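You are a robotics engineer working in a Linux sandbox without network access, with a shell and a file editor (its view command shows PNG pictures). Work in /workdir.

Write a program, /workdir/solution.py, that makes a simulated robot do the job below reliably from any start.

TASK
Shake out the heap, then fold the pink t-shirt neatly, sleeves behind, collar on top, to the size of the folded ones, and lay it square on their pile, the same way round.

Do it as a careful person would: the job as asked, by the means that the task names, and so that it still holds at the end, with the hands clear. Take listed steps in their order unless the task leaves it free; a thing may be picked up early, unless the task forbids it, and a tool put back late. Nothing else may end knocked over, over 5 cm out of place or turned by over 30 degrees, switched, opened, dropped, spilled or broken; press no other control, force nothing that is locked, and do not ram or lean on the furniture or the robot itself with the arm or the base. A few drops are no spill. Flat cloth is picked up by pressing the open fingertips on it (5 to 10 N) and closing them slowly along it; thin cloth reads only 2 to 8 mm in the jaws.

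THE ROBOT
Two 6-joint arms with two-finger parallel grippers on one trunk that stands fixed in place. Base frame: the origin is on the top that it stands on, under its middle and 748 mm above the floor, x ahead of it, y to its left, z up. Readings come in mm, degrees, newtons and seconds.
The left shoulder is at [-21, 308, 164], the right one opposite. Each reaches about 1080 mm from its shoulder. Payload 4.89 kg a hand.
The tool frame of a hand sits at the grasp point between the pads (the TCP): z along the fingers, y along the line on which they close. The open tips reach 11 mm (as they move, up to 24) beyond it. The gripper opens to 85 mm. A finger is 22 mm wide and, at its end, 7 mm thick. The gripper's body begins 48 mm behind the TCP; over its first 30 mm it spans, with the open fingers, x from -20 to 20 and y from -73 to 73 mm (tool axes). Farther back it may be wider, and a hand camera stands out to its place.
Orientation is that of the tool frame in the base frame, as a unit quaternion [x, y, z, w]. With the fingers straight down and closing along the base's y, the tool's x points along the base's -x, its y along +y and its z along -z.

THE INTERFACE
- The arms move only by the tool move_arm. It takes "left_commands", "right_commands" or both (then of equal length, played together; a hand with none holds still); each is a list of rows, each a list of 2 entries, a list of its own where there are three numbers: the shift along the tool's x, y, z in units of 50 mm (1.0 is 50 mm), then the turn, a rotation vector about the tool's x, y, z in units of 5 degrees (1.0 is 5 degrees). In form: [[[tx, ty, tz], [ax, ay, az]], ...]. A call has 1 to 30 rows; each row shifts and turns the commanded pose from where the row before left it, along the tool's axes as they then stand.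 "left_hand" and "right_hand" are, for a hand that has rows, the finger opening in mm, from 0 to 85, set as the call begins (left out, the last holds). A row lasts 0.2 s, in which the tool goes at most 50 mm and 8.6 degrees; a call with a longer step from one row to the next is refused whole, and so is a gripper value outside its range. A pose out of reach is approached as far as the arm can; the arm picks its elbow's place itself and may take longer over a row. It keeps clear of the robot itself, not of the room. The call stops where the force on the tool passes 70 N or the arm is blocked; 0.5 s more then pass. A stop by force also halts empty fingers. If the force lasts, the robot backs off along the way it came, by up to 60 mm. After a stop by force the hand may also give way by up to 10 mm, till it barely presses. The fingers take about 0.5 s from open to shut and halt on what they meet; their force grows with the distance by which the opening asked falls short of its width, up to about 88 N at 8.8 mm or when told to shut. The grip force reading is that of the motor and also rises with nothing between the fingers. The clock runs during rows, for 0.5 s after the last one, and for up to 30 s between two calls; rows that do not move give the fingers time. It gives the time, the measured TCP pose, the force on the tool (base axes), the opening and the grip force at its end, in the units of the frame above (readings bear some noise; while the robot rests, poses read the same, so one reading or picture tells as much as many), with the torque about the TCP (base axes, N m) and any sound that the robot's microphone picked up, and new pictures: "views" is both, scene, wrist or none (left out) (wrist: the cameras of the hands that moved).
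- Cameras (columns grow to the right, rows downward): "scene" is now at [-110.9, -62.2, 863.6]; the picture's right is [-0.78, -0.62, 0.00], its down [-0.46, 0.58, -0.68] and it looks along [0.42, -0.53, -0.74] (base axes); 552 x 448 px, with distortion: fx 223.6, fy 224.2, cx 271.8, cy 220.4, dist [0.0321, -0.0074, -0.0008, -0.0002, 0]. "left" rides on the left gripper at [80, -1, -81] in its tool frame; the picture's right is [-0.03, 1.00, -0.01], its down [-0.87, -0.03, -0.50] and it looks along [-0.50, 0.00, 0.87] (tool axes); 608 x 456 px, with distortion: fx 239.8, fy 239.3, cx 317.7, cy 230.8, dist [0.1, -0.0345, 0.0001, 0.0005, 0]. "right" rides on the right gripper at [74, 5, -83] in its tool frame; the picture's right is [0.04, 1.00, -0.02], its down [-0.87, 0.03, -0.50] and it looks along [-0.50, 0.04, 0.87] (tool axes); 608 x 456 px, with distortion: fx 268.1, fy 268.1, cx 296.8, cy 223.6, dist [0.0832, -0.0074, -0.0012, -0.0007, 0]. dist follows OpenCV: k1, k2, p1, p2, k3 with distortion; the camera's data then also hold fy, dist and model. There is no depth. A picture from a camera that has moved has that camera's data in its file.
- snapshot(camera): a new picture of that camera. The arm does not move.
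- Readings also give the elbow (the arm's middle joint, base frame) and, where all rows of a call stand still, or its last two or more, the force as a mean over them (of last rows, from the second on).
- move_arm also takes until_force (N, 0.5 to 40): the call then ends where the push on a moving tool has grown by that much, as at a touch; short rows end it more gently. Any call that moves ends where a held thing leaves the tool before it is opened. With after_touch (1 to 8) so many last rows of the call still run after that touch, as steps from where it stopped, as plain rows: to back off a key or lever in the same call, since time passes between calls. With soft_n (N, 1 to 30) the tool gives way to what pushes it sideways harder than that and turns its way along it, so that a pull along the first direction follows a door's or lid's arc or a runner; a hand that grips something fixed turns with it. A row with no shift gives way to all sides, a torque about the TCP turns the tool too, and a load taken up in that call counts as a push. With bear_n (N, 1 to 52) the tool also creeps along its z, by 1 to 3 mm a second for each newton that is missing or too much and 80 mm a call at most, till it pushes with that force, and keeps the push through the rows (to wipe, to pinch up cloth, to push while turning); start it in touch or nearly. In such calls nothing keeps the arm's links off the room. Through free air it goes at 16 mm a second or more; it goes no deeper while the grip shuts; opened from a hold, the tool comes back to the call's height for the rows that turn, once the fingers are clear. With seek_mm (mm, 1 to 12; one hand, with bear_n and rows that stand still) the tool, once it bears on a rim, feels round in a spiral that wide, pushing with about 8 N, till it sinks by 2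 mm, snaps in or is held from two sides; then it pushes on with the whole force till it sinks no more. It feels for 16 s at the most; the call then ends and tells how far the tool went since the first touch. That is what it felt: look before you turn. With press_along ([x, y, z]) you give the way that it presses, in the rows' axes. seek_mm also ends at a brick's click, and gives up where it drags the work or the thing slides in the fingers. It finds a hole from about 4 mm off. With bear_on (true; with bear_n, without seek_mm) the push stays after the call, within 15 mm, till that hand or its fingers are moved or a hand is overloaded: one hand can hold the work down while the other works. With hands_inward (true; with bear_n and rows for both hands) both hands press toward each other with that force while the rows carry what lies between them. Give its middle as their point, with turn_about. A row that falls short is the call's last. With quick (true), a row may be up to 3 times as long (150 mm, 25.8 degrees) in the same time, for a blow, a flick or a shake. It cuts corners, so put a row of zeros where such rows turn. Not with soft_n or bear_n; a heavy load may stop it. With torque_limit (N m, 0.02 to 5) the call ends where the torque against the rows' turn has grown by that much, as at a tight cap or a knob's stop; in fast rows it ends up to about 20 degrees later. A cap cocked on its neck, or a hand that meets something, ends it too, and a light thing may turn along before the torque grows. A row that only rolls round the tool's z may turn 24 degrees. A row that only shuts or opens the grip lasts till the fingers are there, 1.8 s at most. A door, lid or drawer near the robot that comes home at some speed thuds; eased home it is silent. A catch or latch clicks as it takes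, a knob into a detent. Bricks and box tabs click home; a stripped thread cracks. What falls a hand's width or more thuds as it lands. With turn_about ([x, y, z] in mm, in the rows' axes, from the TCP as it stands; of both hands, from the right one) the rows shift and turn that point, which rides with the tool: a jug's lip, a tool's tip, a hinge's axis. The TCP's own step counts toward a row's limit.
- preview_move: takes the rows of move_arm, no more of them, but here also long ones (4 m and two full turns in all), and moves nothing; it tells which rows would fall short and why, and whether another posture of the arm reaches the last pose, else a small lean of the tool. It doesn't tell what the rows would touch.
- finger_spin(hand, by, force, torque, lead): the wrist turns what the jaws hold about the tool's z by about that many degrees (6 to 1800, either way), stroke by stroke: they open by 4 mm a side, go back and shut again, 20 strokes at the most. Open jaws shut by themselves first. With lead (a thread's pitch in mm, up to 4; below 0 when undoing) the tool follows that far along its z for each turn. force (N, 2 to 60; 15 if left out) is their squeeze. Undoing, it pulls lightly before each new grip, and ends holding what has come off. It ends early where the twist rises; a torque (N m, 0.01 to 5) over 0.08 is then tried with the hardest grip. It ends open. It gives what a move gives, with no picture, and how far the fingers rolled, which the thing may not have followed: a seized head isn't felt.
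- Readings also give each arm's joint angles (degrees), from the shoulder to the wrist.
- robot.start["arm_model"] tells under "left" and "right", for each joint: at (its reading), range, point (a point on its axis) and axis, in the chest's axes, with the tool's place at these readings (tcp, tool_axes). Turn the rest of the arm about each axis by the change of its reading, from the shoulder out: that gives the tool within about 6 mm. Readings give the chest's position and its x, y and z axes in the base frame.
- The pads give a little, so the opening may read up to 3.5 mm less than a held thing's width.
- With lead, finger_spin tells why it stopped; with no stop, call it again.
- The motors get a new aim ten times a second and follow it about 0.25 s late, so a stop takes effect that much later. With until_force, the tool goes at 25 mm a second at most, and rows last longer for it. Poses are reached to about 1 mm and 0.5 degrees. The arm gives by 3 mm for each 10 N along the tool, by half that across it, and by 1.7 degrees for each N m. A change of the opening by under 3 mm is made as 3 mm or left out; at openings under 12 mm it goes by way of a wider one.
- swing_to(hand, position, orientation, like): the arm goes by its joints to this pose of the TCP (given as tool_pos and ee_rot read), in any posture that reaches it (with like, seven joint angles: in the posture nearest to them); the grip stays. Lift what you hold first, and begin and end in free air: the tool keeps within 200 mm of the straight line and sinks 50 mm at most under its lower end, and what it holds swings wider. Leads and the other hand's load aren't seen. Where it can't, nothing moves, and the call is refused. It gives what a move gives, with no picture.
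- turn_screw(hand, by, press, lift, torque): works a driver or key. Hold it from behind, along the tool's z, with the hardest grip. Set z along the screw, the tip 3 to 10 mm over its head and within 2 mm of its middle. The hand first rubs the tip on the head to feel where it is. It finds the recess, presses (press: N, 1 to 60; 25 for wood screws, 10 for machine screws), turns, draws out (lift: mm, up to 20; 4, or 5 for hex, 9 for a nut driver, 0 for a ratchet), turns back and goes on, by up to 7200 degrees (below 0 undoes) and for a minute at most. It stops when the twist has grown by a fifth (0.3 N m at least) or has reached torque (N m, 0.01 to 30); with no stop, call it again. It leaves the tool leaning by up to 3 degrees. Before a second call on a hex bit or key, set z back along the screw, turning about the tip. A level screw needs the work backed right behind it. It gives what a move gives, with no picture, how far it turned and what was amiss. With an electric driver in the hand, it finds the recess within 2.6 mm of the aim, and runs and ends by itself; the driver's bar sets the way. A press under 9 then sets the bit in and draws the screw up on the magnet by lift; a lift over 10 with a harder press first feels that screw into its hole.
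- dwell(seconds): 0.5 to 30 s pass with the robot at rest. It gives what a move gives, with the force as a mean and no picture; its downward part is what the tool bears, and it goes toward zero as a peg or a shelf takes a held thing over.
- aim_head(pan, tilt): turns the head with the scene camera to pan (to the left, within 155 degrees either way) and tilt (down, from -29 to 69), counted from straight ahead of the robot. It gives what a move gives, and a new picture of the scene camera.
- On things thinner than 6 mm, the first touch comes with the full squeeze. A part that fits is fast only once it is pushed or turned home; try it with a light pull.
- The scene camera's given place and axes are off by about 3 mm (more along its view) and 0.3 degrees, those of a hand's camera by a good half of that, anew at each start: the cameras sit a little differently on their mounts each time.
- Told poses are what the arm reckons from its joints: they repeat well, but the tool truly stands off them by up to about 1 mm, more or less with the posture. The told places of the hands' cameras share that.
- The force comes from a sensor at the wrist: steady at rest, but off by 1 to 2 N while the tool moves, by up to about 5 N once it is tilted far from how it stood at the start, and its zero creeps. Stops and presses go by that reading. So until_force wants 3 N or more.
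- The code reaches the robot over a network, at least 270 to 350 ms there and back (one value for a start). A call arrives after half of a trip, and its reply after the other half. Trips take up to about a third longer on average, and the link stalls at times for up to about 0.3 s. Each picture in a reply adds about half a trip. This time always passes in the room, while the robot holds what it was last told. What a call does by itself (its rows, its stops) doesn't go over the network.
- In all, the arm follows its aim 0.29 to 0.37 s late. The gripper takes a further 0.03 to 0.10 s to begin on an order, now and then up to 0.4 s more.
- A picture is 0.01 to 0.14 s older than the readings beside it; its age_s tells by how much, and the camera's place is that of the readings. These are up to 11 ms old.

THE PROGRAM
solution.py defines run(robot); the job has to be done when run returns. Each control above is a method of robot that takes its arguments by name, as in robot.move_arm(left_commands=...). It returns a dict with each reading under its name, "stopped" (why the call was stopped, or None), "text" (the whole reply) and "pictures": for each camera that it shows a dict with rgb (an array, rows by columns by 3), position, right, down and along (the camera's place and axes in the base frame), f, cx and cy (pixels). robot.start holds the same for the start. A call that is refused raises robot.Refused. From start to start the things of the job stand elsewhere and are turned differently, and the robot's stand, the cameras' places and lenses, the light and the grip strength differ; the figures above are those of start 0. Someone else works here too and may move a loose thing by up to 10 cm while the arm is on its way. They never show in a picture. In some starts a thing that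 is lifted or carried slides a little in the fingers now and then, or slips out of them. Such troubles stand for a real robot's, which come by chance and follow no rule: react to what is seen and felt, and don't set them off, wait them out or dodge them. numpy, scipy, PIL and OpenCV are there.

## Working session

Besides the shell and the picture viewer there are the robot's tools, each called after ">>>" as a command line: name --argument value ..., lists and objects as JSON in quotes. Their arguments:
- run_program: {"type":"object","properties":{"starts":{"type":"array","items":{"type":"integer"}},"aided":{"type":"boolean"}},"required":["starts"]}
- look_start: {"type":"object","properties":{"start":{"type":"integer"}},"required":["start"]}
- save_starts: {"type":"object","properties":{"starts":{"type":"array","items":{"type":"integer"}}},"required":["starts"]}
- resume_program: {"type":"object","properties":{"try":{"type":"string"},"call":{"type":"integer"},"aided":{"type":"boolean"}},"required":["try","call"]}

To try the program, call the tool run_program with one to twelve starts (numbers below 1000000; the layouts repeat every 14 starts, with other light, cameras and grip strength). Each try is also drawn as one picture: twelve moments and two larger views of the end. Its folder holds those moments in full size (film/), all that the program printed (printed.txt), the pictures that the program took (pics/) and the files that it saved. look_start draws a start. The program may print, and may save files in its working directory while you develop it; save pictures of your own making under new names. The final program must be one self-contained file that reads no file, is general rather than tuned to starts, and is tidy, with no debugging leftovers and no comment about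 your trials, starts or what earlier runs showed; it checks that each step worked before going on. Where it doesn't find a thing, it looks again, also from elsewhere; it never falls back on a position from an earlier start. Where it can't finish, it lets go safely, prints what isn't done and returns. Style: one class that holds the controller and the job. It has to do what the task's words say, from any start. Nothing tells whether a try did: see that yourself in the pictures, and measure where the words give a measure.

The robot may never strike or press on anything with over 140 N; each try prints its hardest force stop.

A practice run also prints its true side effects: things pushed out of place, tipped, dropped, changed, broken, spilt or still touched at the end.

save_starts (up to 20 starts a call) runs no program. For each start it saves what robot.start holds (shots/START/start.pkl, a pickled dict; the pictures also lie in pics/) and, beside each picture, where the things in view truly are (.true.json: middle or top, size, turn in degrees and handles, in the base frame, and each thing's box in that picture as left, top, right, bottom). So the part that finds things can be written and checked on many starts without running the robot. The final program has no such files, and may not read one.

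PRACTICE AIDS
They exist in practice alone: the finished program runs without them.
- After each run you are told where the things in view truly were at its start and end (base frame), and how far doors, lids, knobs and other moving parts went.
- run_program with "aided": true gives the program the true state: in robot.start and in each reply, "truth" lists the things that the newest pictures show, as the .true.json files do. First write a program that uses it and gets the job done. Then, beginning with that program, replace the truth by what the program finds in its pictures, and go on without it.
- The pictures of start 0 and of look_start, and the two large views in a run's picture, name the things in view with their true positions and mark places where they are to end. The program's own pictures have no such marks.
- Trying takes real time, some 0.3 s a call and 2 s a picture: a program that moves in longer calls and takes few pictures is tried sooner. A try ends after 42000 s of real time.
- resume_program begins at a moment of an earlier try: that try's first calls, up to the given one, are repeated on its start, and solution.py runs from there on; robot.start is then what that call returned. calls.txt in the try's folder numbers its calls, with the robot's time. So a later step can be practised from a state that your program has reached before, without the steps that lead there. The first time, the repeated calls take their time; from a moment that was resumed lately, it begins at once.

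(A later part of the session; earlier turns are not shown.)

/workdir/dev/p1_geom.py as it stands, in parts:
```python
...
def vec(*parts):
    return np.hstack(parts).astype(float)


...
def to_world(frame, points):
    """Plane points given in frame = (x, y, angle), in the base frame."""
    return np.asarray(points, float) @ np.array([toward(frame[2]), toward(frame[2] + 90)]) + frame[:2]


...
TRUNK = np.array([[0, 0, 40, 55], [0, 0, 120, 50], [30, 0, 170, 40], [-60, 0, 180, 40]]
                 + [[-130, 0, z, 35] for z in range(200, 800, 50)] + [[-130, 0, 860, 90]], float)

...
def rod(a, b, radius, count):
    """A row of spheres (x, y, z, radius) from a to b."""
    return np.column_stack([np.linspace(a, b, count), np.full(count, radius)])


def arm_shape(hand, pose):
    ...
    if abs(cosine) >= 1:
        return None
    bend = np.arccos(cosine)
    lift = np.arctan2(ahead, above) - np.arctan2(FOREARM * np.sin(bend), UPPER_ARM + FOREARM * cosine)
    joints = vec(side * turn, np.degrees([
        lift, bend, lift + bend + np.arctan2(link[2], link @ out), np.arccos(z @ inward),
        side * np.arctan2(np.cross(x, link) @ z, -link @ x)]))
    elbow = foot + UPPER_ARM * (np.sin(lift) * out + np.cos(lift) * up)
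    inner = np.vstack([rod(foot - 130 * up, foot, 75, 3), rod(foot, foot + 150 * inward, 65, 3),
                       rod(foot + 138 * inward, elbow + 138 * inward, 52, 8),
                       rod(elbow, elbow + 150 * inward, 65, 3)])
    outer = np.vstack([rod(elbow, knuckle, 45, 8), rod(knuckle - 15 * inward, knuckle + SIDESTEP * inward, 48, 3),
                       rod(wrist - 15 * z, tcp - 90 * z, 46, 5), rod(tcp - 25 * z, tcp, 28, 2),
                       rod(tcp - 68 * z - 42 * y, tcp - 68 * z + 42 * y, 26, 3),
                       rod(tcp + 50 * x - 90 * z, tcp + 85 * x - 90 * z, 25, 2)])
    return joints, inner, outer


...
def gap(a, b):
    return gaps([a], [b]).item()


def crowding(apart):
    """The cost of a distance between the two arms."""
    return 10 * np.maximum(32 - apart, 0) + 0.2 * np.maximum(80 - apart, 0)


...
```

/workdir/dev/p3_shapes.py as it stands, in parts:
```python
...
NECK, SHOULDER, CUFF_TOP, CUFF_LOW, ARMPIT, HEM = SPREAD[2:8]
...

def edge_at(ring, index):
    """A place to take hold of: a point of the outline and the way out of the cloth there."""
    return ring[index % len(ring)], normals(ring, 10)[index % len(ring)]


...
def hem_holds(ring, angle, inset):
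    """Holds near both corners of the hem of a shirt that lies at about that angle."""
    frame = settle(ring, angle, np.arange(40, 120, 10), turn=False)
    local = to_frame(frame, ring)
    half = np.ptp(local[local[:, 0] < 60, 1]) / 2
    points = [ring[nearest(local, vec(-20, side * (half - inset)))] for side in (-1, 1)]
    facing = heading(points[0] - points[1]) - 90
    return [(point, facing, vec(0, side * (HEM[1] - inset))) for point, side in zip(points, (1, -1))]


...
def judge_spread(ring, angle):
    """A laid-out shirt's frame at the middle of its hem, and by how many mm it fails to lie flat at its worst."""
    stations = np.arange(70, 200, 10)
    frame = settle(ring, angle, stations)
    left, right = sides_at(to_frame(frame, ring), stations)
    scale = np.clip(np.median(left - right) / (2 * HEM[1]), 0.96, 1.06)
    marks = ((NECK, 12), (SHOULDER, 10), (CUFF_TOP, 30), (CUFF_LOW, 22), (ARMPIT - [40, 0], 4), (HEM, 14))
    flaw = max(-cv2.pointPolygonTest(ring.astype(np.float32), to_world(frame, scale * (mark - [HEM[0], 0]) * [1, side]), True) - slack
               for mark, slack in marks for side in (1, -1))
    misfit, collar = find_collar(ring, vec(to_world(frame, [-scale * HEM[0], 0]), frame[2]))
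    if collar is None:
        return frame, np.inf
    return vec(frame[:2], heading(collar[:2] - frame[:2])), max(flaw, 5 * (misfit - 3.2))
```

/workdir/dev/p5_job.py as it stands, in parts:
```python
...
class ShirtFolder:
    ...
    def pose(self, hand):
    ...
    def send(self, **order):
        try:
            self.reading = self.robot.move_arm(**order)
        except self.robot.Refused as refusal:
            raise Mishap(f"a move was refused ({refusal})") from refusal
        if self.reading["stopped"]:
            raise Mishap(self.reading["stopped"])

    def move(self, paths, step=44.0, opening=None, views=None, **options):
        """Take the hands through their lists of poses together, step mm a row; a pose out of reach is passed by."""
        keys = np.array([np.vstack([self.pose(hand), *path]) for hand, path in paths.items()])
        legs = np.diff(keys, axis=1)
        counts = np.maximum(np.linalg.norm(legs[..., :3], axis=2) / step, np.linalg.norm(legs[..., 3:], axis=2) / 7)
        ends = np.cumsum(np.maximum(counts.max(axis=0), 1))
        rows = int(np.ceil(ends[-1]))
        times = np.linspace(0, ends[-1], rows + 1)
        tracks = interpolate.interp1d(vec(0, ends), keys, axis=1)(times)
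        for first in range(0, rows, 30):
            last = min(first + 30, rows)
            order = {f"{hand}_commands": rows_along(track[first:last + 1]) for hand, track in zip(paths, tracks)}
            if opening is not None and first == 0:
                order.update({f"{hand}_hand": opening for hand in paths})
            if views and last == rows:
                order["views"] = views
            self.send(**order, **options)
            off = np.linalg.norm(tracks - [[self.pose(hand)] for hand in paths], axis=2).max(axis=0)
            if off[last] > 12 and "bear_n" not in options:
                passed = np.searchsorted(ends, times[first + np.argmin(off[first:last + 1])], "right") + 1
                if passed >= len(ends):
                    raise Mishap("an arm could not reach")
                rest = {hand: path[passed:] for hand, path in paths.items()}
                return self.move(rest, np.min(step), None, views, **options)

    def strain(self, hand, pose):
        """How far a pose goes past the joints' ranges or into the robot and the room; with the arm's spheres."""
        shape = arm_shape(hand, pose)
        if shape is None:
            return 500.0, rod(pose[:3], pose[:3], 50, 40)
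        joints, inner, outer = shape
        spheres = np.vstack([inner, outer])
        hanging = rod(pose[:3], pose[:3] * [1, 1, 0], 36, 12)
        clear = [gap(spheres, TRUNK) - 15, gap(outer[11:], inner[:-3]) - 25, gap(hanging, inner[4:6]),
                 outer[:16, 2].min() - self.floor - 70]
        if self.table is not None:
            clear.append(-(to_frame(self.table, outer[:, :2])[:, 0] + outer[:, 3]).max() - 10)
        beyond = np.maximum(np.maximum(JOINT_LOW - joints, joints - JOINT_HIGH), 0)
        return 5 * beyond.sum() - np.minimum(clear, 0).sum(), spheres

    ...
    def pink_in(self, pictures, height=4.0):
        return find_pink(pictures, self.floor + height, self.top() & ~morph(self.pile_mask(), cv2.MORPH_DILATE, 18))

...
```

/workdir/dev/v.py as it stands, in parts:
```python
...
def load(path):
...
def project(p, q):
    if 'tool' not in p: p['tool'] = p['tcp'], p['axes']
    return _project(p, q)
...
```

View /workdir/tmp/a.png

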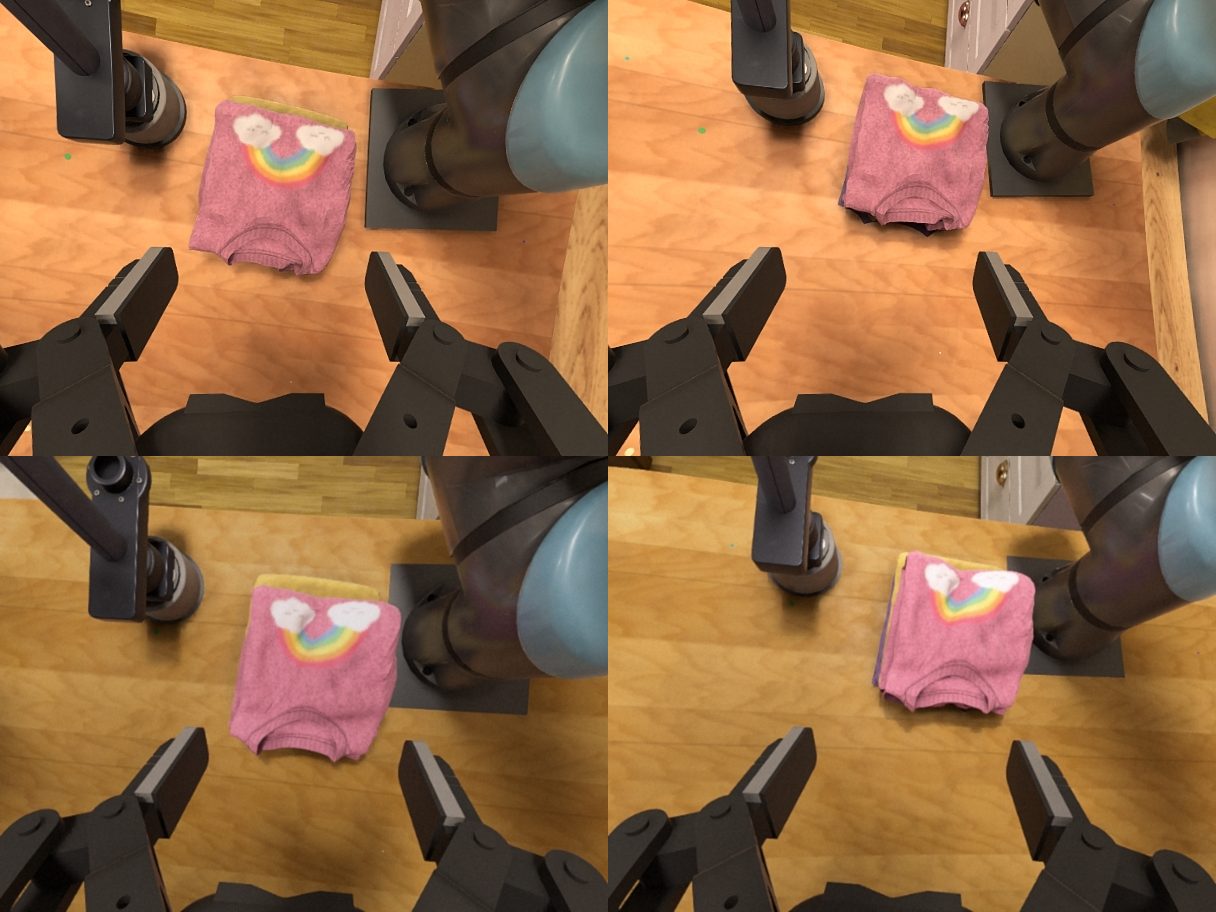

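View /workdir/runs/014_start0/film.png

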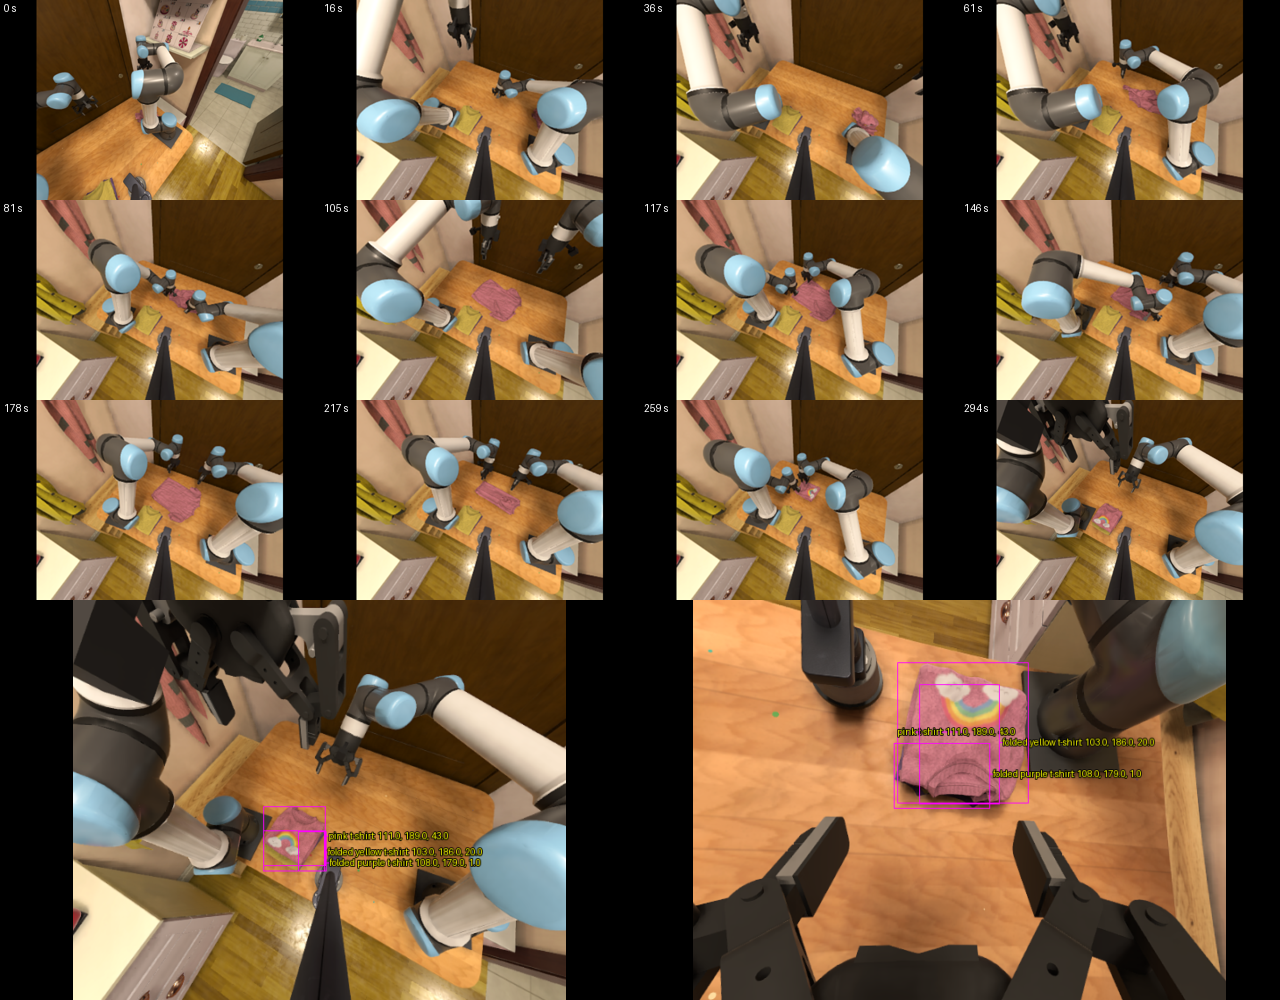

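```bash
cd /workdir/dev && mkdir -p old/r014 && cp p[0-9]_*.py devbase.py old/r014/ && python3 cal.py && cat cal2.py && cat x8.py dsum.sh
```

```text
('left', 'body', 'body', 'T10') 1 [27. 27. 27. 27. 27.]
('left', 'body', 'body', 'sh') 1 [27. 27. 27. 27. 27.]
('left', 'body', 'cam', 'foot') 4 [-3.  1.  5. 12. 23.]
('left', 'body', 'cam', 'sh') 51 [-11.   2.   5.   9.  29.]
('left', 'body', 'link', 'foot') 2 [ 7.  9. 11. 13. 14.]
('left', 'body', 'link', 'sh') 67 [ 3. 17. 20. 24. 32.]
('left', 'body', 'tip', 'foot') 23 [-1.  5.  9. 15. 22.]
('left', 'body', 'tip', 'sh') 137 [-6. 12. 17. 21. 32.]
('left', 'body', 'tip', 'up') 5 [22. 22. 23. 24. 26.]
('left', 'body', 'w1', 'foot') 5 [33. 33. 34. 34. 35.]
('left', 'joint 6 at its end (1 is') 3 [115. 118. 121. 125. 128.]
('other', 'body', 'body') 37 [-14. -10.  -7.  -5.  -1.]
('other', 'body', 'cam') 19 [-61. -36. -24. -19. -10.]
('other', 'body', 'link') 1 [-28. -28. -28. -28. -28.]
('other', 'body', 'w1') 21 [-16.  -6.   9.  11.  12.]
('other', 'cam', 'body') 10 [-65. -45. -27. -17. -12.]
('other', 'cam', 'cam') 1 [-21. -21. -21. -21. -21.]
('other', 'cam', 'link') 2 [-28. -27. -26. -25. -24.]
('other', 'cam', 'tip') 1 [-12. -12. -12. -12. -12.]
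('other', 'el', 'body') 29 [12. 26. 31. 42. 47.]
('other', 'el', 'w1') 2 [24. 27. 31. 34. 37.]
('other', 'link', 'cam') 3 [-28. -23. -18. -16. -14.]
('other', 'sh', 'body') 1 [27. 27. 27. 27. 27.]
('other', 'up', 'body') 41 [-9.  0. 15. 28. 45.]
('other', 'up', 'cam') 3 [ 2. 13. 24. 25. 26.]
('other', 'up', 'link') 2 [-1.  1.  3.  5.  7.]
('other', 'w1', 'body') 5 [-7. -3. -2.  2. 10.]
('other', 'w1', 'w1') 3 [-14. -12. -10.   5.  20.]
('right', 'body', 'body', 'T10') 3 [10. 11. 13. 14. 15.]
('right', 'body', 'body', 'T11') 3 [-0.  3.  5. 26. 46.]
('right', 'body', 'body', 'T2') 12 [-54. -47. -41. -22.   2.]
('right', 'body', 'body', 'T9') 2 [33. 33. 34. 34. 34.]
('right', 'body', 'cam', 'T1') 1 [-31. -31. -31. -31. -31.]
('right', 'body', 'cam', 'T2') 9 [-26. -17.  -1.  22.  39.]
('right', 'body', 'cam', 'T8') 2 [26. 29. 32. 34. 37.]
('right', 'body', 'cam', 'T9') 1 [30. 30. 30. 30. 30.]
('right', 'body', 'link', 'T2') 10 [-41. -25. -10.   7.  16.]
('right', 'body', 'link', 'T3') 1 [24. 24. 24. 24. 24.]
('right', 'body', 'link', 'T7') 2 [52. 52. 52. 53. 53.]
('right', 'body', 'tip', 'T1') 1 [-23. -23. -23. -23. -23.]
('right', 'body', 'tip', 'T2') 28 [-62. -27. -19.  16.  43.]
('right', 'body', 'w1', 'T9') 1 [31. 31. 31. 31. 31.]
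('right', 'joint 6 at its end (1 is') 4 [68. 70. 72. 77. 88.]
from cal import *
def pts(h,p):
    j,i,o=arm_shape(h,p); tcp,ax=tool_frame(p)
    foot=i[2,:3]; inw=(i[5,:3]-foot)/150
    return dict(foot=foot,inw=inw,el=o[0,:3],kn=o[7,:3],tcp=tcp,x=ax[:,0],y=ax[:,1],z=ax[:,2])
D=[(p,1,why,h) for k,h,why,p in B if 'meet' in why and all(arm_shape(g,q) for g,q in p.items())]
D+=[({g:q[n] for g,q in tr.items()},0,'','') for k,tr,n in OK if n==29]
A={g:{k:np.array([pts(g,d[0].get(g,vec(350,-400,300,90,0,0)))[k] for d in D]) for k in ('foot','inw','el','kn','tcp','x','y','z')} for g in HANDS}
isb=np.array([d[1] for d in D],bool); body=np.array(['body' in d[2] for d in D]); lh=np.array([d[3]=='left' for d in D])
def R(a,b,r,n): return np.concatenate([np.linspace(a,b,n,axis=1),np.full((len(a),n,1),r)],2)
p0=dict(ft=0,fr=75,s0=0,s1=150,sr=75,uo=138,ur=60,e0=0,e1=150,er=80,for_=45,w0=-15,w1=134,wr=50,b0=257,b1=90,br=43,t0=25,t1=0,tr=35,lz=68,ly=42,lr=35,mx=-130,my=0,mr=60,tx=0,tz=150,trr=45)
up=vec(0,0,1)
def S(q,a):
    i=np.concatenate([R(a['foot']-130*up,a['foot']+q['ft']*up,q['fr'],4),R(a['foot']+q['s0']*a['inw'],a['foot']+q['s1']*a['inw'],q['sr'],4),R(a['foot']+q['uo']*a['inw'],a['el']+q['uo']*a['inw'],q['ur'],9),R(a['el']+q['e0']*a['inw'],a['el']+q['e1']*a['inw'],q['er'],3)],1)
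    o=np.concatenate([R(a['el'],a['kn'],q['for_'],8),R(a['kn']+q['w0']*a['inw'],a['kn']+q['w1']*a['inw'],q['wr'],3),R(a['tcp']-q['b0']*a['z'],a['tcp']-q['b1']*a['z'],q['br'],5),R(a['tcp']-q['t0']*a['z'],a['tcp']-q['t1']*a['z'],q['tr'],2),R(a['tcp']-q['lz']*a['z']-q['ly']*a['y'],a['tcp']-q['lz']*a['z']+q['ly']*a['y'],q['lr'],3)],1)
    return i,o
def G(a,b): return (np.linalg.norm(a[:,:,None,:3]-b[:,None,:,:3],axis=3)-a[:,:,None,3]-b[:,None,:,3]).min((1,2))
def clear(x):
    q=dict(zip(p0,x)); (li,lo),(ri,ro)=S(q,A['left']),S(q,A['right'])
    T=np.vstack([rod(vec(q['mx'],q['my'],200),vec(q['mx'],q['my'],800),q['mr'],14),rod(vec(q['tx'],0,40),vec(q['tx'],0,q['tz']),q['trr'],3)])[None]
    L,Rr=np.concatenate([li,lo],1),np.concatenate([ri,ro],1)
    return np.minimum(G(lo[:,8:],li[:,:-3]),G(L,T)),np.minimum(G(ro[:,8:],ri[:,:-3]),G(Rr,T)),G(L,Rr)
def res(x):
    l,r,o=clear(x); m=np.minimum(np.minimum(l,r),o)
    return np.hstack([np.where(isb,np.where(body,np.where(lh,l,r),o),np.minimum(m,0)),0.15*(x-list(p0.values()))])
s=optimize.least_squares(res,np.array(list(p0.values()),float),loss='soft_l1',f_scale=6,max_nfev=25,diff_step=None)
print({k:round(v) for k,v in zip(p0,s.x)})
r=res(s.x)[:len(D)]
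for n,m in (('lbody',isb&body&lh),('rbody',isb&body&~lh),('other',isb&~body),('ok',~isb)): print(n,np.percentile(r[m],[0,5,25,50,75,95,100]).round())
def run(robot):
    j = Dev(robot)
    k = j.which(); rng = np.random.default_rng(k); out = []
    U = lambda a, b: rng.uniform(a, b)
    lean = lambda m=45: U(0, m) * toward(U(0, 360))
    mode = k % 4
    j.travel({"left": vec(350, 250, 300, 0, 0, 0), "right": vec(350, -50 if mode else -400, 300, 90, 0, 0)}, opening=30 if k < 8 else 0)
    def free(h, p):
        return j.strain(h, p)[0] == 0
    def inrange(h, p):
        s = arm_shape(h, p)
        return s is not None and (s[0] > JOINT_LOW).all() and (s[0] < JOINT_HIGH + [0, 0, 5, 0, 0, 0]).all()
    t0 = time.time()
    while len(out) < 90 and time.time() - t0 < 500:
        if mode == 0:      # left hand toward its own base
            b = {"left": vec(U(0, 200), U(230, 380), U(40, 280), U(-130, 110), lean())}
            a = {"left": b["left"] + vec(150 * toward(U(-80, 10)), U(0, 60), 0, 0, 0)}
        elif mode == 1:    # both over the pile
            f = vec(U(0, 260), U(120, 260), U(-30, 85)); z = U(45, 300)
            b = {"left": vec(to_world(f, [0, 66]), z, f[2] + rng.choice([-90, 90]), lean()), "right": vec(to_world(f, [0, -66]), z, f[2] + rng.choice([-90, 90]), lean())}
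            a = {"left": b["left"] + vec(100, 0, 50, 0, 0, 0), "right": b["right"] + vec(100, -160, 50, 0, 0, 0)}
        elif mode == 2:    # both at the half fold / packet
            f = vec(U(320, 450), U(-300, 230), U(-115, -95)); z = U(0, 150)
            b = {"left": vec(to_world(f, [0, -35]), z, f[2] + rng.choice([-90, 90, 90]), lean(12)), "right": vec(to_world(f, [0, 35]), z, f[2] + rng.choice([270, 270, 90]), lean(12))}
            a = {"left": b["left"] + vec(-60, 30, 0, 0, 0, 0), "right": b["right"] + vec(100, -40, 0, 0, 0, 0)}
        else:              # right hand toward the trunk
            b = {"right": vec(U(-120, 120), U(-20, 160), U(40, 300), U(-30, 180), lean())}
            a = {"right": b["right"] + vec(220, U(-60, 0), U(0, 100), 0, 0, 0)}
            a["left"] = b["left"] = vec(350, 500, 300, 0, 0, 0)
        if not all(free(h, a[h]) and inrange(h, b[h]) for h in a): continue
        if j.trouble({h: [j.pose(h), a[h]] for h in a}) > 15: continue
        if j.trouble({h: [a[h], b[h]] for h in a}) < 60: continue
        tr = {h: np.vstack([np.linspace(j.pose(h), a[h], 5)[:-1], np.linspace(a[h], b[h], 26)]) for h in a}
        try:
            r = robot.preview_move(**{h + "_commands": rows_along(t) for h, t in tr.items()})
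            out.append((tr, r["text"]))
        except robot.Refused as e:
            out.append((tr, "REFUSED " + str(e)))
    pickle.dump(out, open("prev.pkl", "wb"))
    say({k: v for k, v in r.items() if k != "pictures"})
cat /workdir/tmp/o1 /workdir/tmp/o2 | sed "s/('[a-z]*',.*//; s/ plan//; s/start \([0-9]*\) \[[^]]*\]/start \1/; s/shake_out/sh/; s/WARN/W/; s/time.*//" | tr -s ' ' | tr '\n' ';' | sed 's/start/\nstart/g' | cut -c1-220
```

```bash
cd /workdir/dev && python3 - <<'E'
import re
def sub(f,a,b,n=1):
    s=open(f).read(); assert s.count(a)>=1,(f,a); open(f,'w').write(s.replace(a,b,n))
g='p1_geom.py'
sub(g,"[[-130, 0, z, 35] for z","[[-130, 0, z, 62] for z")
sub(g,"rod(foot, foot + 150 * inward, 65, 3)","rod(foot, foot + 150 * inward, 75, 3)")
sub(g,"elbow + 138 * inward, 52, 8)","elbow + 138 * inward, 60, 8)")
sub(g,"elbow + 150 * inward, 65, 3)","elbow + 150 * inward, 88, 3)")
sub(g,"np.maximum(32 - apart, 0)","np.maximum(26 - apart, 0)")
s='p3_shapes.py'
sub(s,'''    return [(point, facing, vec(0, side * (HEM[1] - inset))) for point, side in zip(points, (1, -1))]''',
      '''    return [(point, facing, vec(0, side * (HEM[1] - inset))) for point, side in zip(points, (1, -1))]''')
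sub(s,'''    marks = ((NECK, 12), (SHOULDER, 10), (CUFF_TOP, 30), (CUFF_LOW, 22), (ARMPIT - [40, 0], 4), (HEM, 14))
    flaw = max(-cv2.pointPolygonTest(ring.astype(np.float32), to_world(frame, scale * (mark - [HEM[0], 0]) * [1, side]), True) - slack
               for mark, slack in marks for side in (1, -1))
''','''    marks = ((NECK, 12, 1), (SHOULDER, 10, 0.5), (CUFF_TOP, 30, 0.25), (CUFF_LOW, 22, 0.25), (ARMPIT - [40, 0], 4, 1), (HEM, 14, 1))
    flaw = max(weight * (outside(ring, to_world(frame, scale * (mark - [HEM[0], 0]) * [1, side])) - slack)
               for mark, slack, weight in marks for side in (1, -1))
''')
sub(s,'''def edge_at(''','''def outside(ring, point):
    """How far a point lies outside an outline; below zero within it."""
    return -cv2.pointPolygonTest(ring.astype(np.float32), tuple(map(float, point)), True)


def edge_at(''')
j='p5_job.py'
sub(j,"gap(outer[11:], inner[:-3]) - 25, gap(hanging, inner[4:6]),","gap(outer[8:], inner[:-3]) - 30, gap(hanging, inner[4:6]),")
sub(j,"hanging = rod(pose[:3], pose[:3] * [1, 1, 0], 36, 12)","hanging = rod(pose[:3], pose[:3] * [1, 1, 0], 26, 12)")
sub(j,'''        if self.reading["stopped"]:
''','''        if self.reading["stopped"] and "until_force" not in order:
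''')
sub(j,'''if off[last] > 12 and "bear_n" not in options:''','''if off[last] > 12 and not {"bear_n", "until_force"} & set(options):''')
E
cat > hv.py <<'E'
"""hv.py glob: hover check statistics"""
from v import *
for r in sorted(glob.glob(f'/workdir/runs/{sys.argv[1]}')):
    out=[]
    for f in sorted(glob.glob(r+'/n*hover.pkl')):
        d=pickle.load(open(f,'rb')); j=ShirtFolder.__new__(ShirtFolder); j.__dict__.update(d['state'])
        old=d['kw']['cloth']; new=j.pink_in(d['pics'])
        if new is None: out.append('None'); continue
        spots=np.array([p[1][:2] for p in d['kw']['paths'].values()])
        res=[]
        for sh in (vec(0,0),vec(25,0),vec(0,25)):
            ring=old['outline'][::3]+sh
            near=ring[distance.cdist(ring,spots).min(1)<60]
            seen=np.any([project(p,np.column_stack([near,np.full(len(near),j.floor+4)]))[2] for p in d['pics']],axis=0)
            e=np.abs([outside(new['outline'],p) for p in near[seen]])
            res.append(f"{np.percentile(e,80):.0f}" if len(e) else '-')
        out.append('/'.join(res))
    print(r.split('/')[-1],*out)
E
python3 hv.py '014*'
```

```text
014_start0 6/17/18 3/25/19 2/16/23 4/20/26 9/28/23 3/21/18 2/22/24 5/19/22
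014_start1 5/17/16 2/25/19 3/21/25 3/20/21 23/40/23 3/23/19 3/21/23 6/20/21
014_start10 7/18/15 3/27/21 4/13/24
014_start11 1/21/23 3/26/16 1/15/25
014_start2 2/23/22 4/27/13 4/13/21 4/13/21 57/64/37 3/22/23 4/20/22 7/18/18
014_start3 3/19/18 3/26/20 3/18/22 3/21/27 141/145/133 3/24/21 5/19/27 9/23/17
014_start4 4/22/19 7/28/15 2/21/21 196/175/182 156/160/154 2/24/18 2/22/23 3/20/21
014_start5 8/17/14 3/27/19 1/14/24 8/18/20 4/20/22 7/15/21
014_start6 6/15/21 5/21/24 4/12/27 158/164/151 4/21/21 5/18/24 3/26/25
014_start7 7/18/15 4/26/14 6/15/20 4/20/20 158/167/148 3/24/16 4/19/24 10/20/17
014_start8 5/18/18 4/24/19 26/33/30 180/193/163 144/159/137 3/23/15 1/23/23 2/24/19
014_start9 2/22/22 2/27/19 2/22/23 3/21/25 2/20/24 2/21/27
```

```bash
cd /workdir/dev && cat > hv.py <<'E'
"""hv.py glob: hover check statistics"""
from v import *
for r in sorted(glob.glob(f'/workdir/runs/{sys.argv[1]}')):
    out=[]
    for f in sorted(glob.glob(r+'/n*hover.pkl')):
        d=pickle.load(open(f,'rb')); j=ShirtFolder.__new__(ShirtFolder); j.__dict__.update(d['state'])
        old=d['kw']['cloth']; res=[]
        for p in d['pics']:
            new=j.pink_in([p])
            if new is None: res.append('None'); continue
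            ring=old['outline']
            near=ring[(np.linalg.norm(ring-p['tool'][0][:2],axis=1)<60)&project(p,np.column_stack([ring,np.full(len(ring),j.floor+4)]))[2]]
            res.append(f"{np.percentile(np.abs([outside(new['outline'],q) for q in near]),75):.0f}")
        out.append(','.join(res))
    print(r.split('/')[-1],*out)
E
python3 hv.py '01[34]*'
```

```text
013_start0 5 4,2 4,2 4,1 3,4 4,None 4,2 2,2 6,3
013_start1 6 3,1 2,2 1,2 3,2 4,4 5,6
013_start10 7 4,4 2,None 6,3 2,3 5,9
013_start11 10 3,1 1,0 2,1 2,2 2,1 2,4 2,6 4,8
013_start2 3 4,2 4,6 3,2 1,2 1,2 1,2 1,2
013_start3 3 3,2 1,7 4,None 6,3 4,4 5,9
013_start4 5 8,4 1,1 3,None 1,3 2,2 8,4
013_start5 9 4,2 12,2
013_start6 5 5,4 4,2 2,None 3,3 4,4 6,5
013_start7 6 5,2 4,1 5,5 2,3 4,5 2,2 2,2
013_start8 5 4,3 2,1 4,None 1,3 3,2 7,7
013_start9 1 3,2 2,4 3,3 2,1 3,2 3,2 3,8
014_start0 5 5,1 1,3 2,4 3,None 1,4 2,1 5,3
014_start1 5 2,2 3,3 3,3 1,None 3,4 3,3 4,9
014_start10 7 3,3 2,5
014_start11 1 3,2 1,1
014_start2 2 7,3 4,5 4,3 2,None 3,3 3,4 6,7
014_start3 3 3,2 3,5 2,4 6,None 3,2 5,6 4,9
014_start4 4 7,4 4,2 2,2 5,None 1,6 4,1 5,4
014_start5 8 4,2 1,6 9,4 3,5 10,4
014_start6 5 5,4 4,2 4,None 2,5 2,6 3,9
014_start7 7 8,2 6,9 5,3 6,None 3,3 2,4 10,9
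014_start8 5 4,2 2,None None,1 None,4 1,4 1,2 1,7
014_start9 2 3,2 2,3 1,3 3,1 2,2
```

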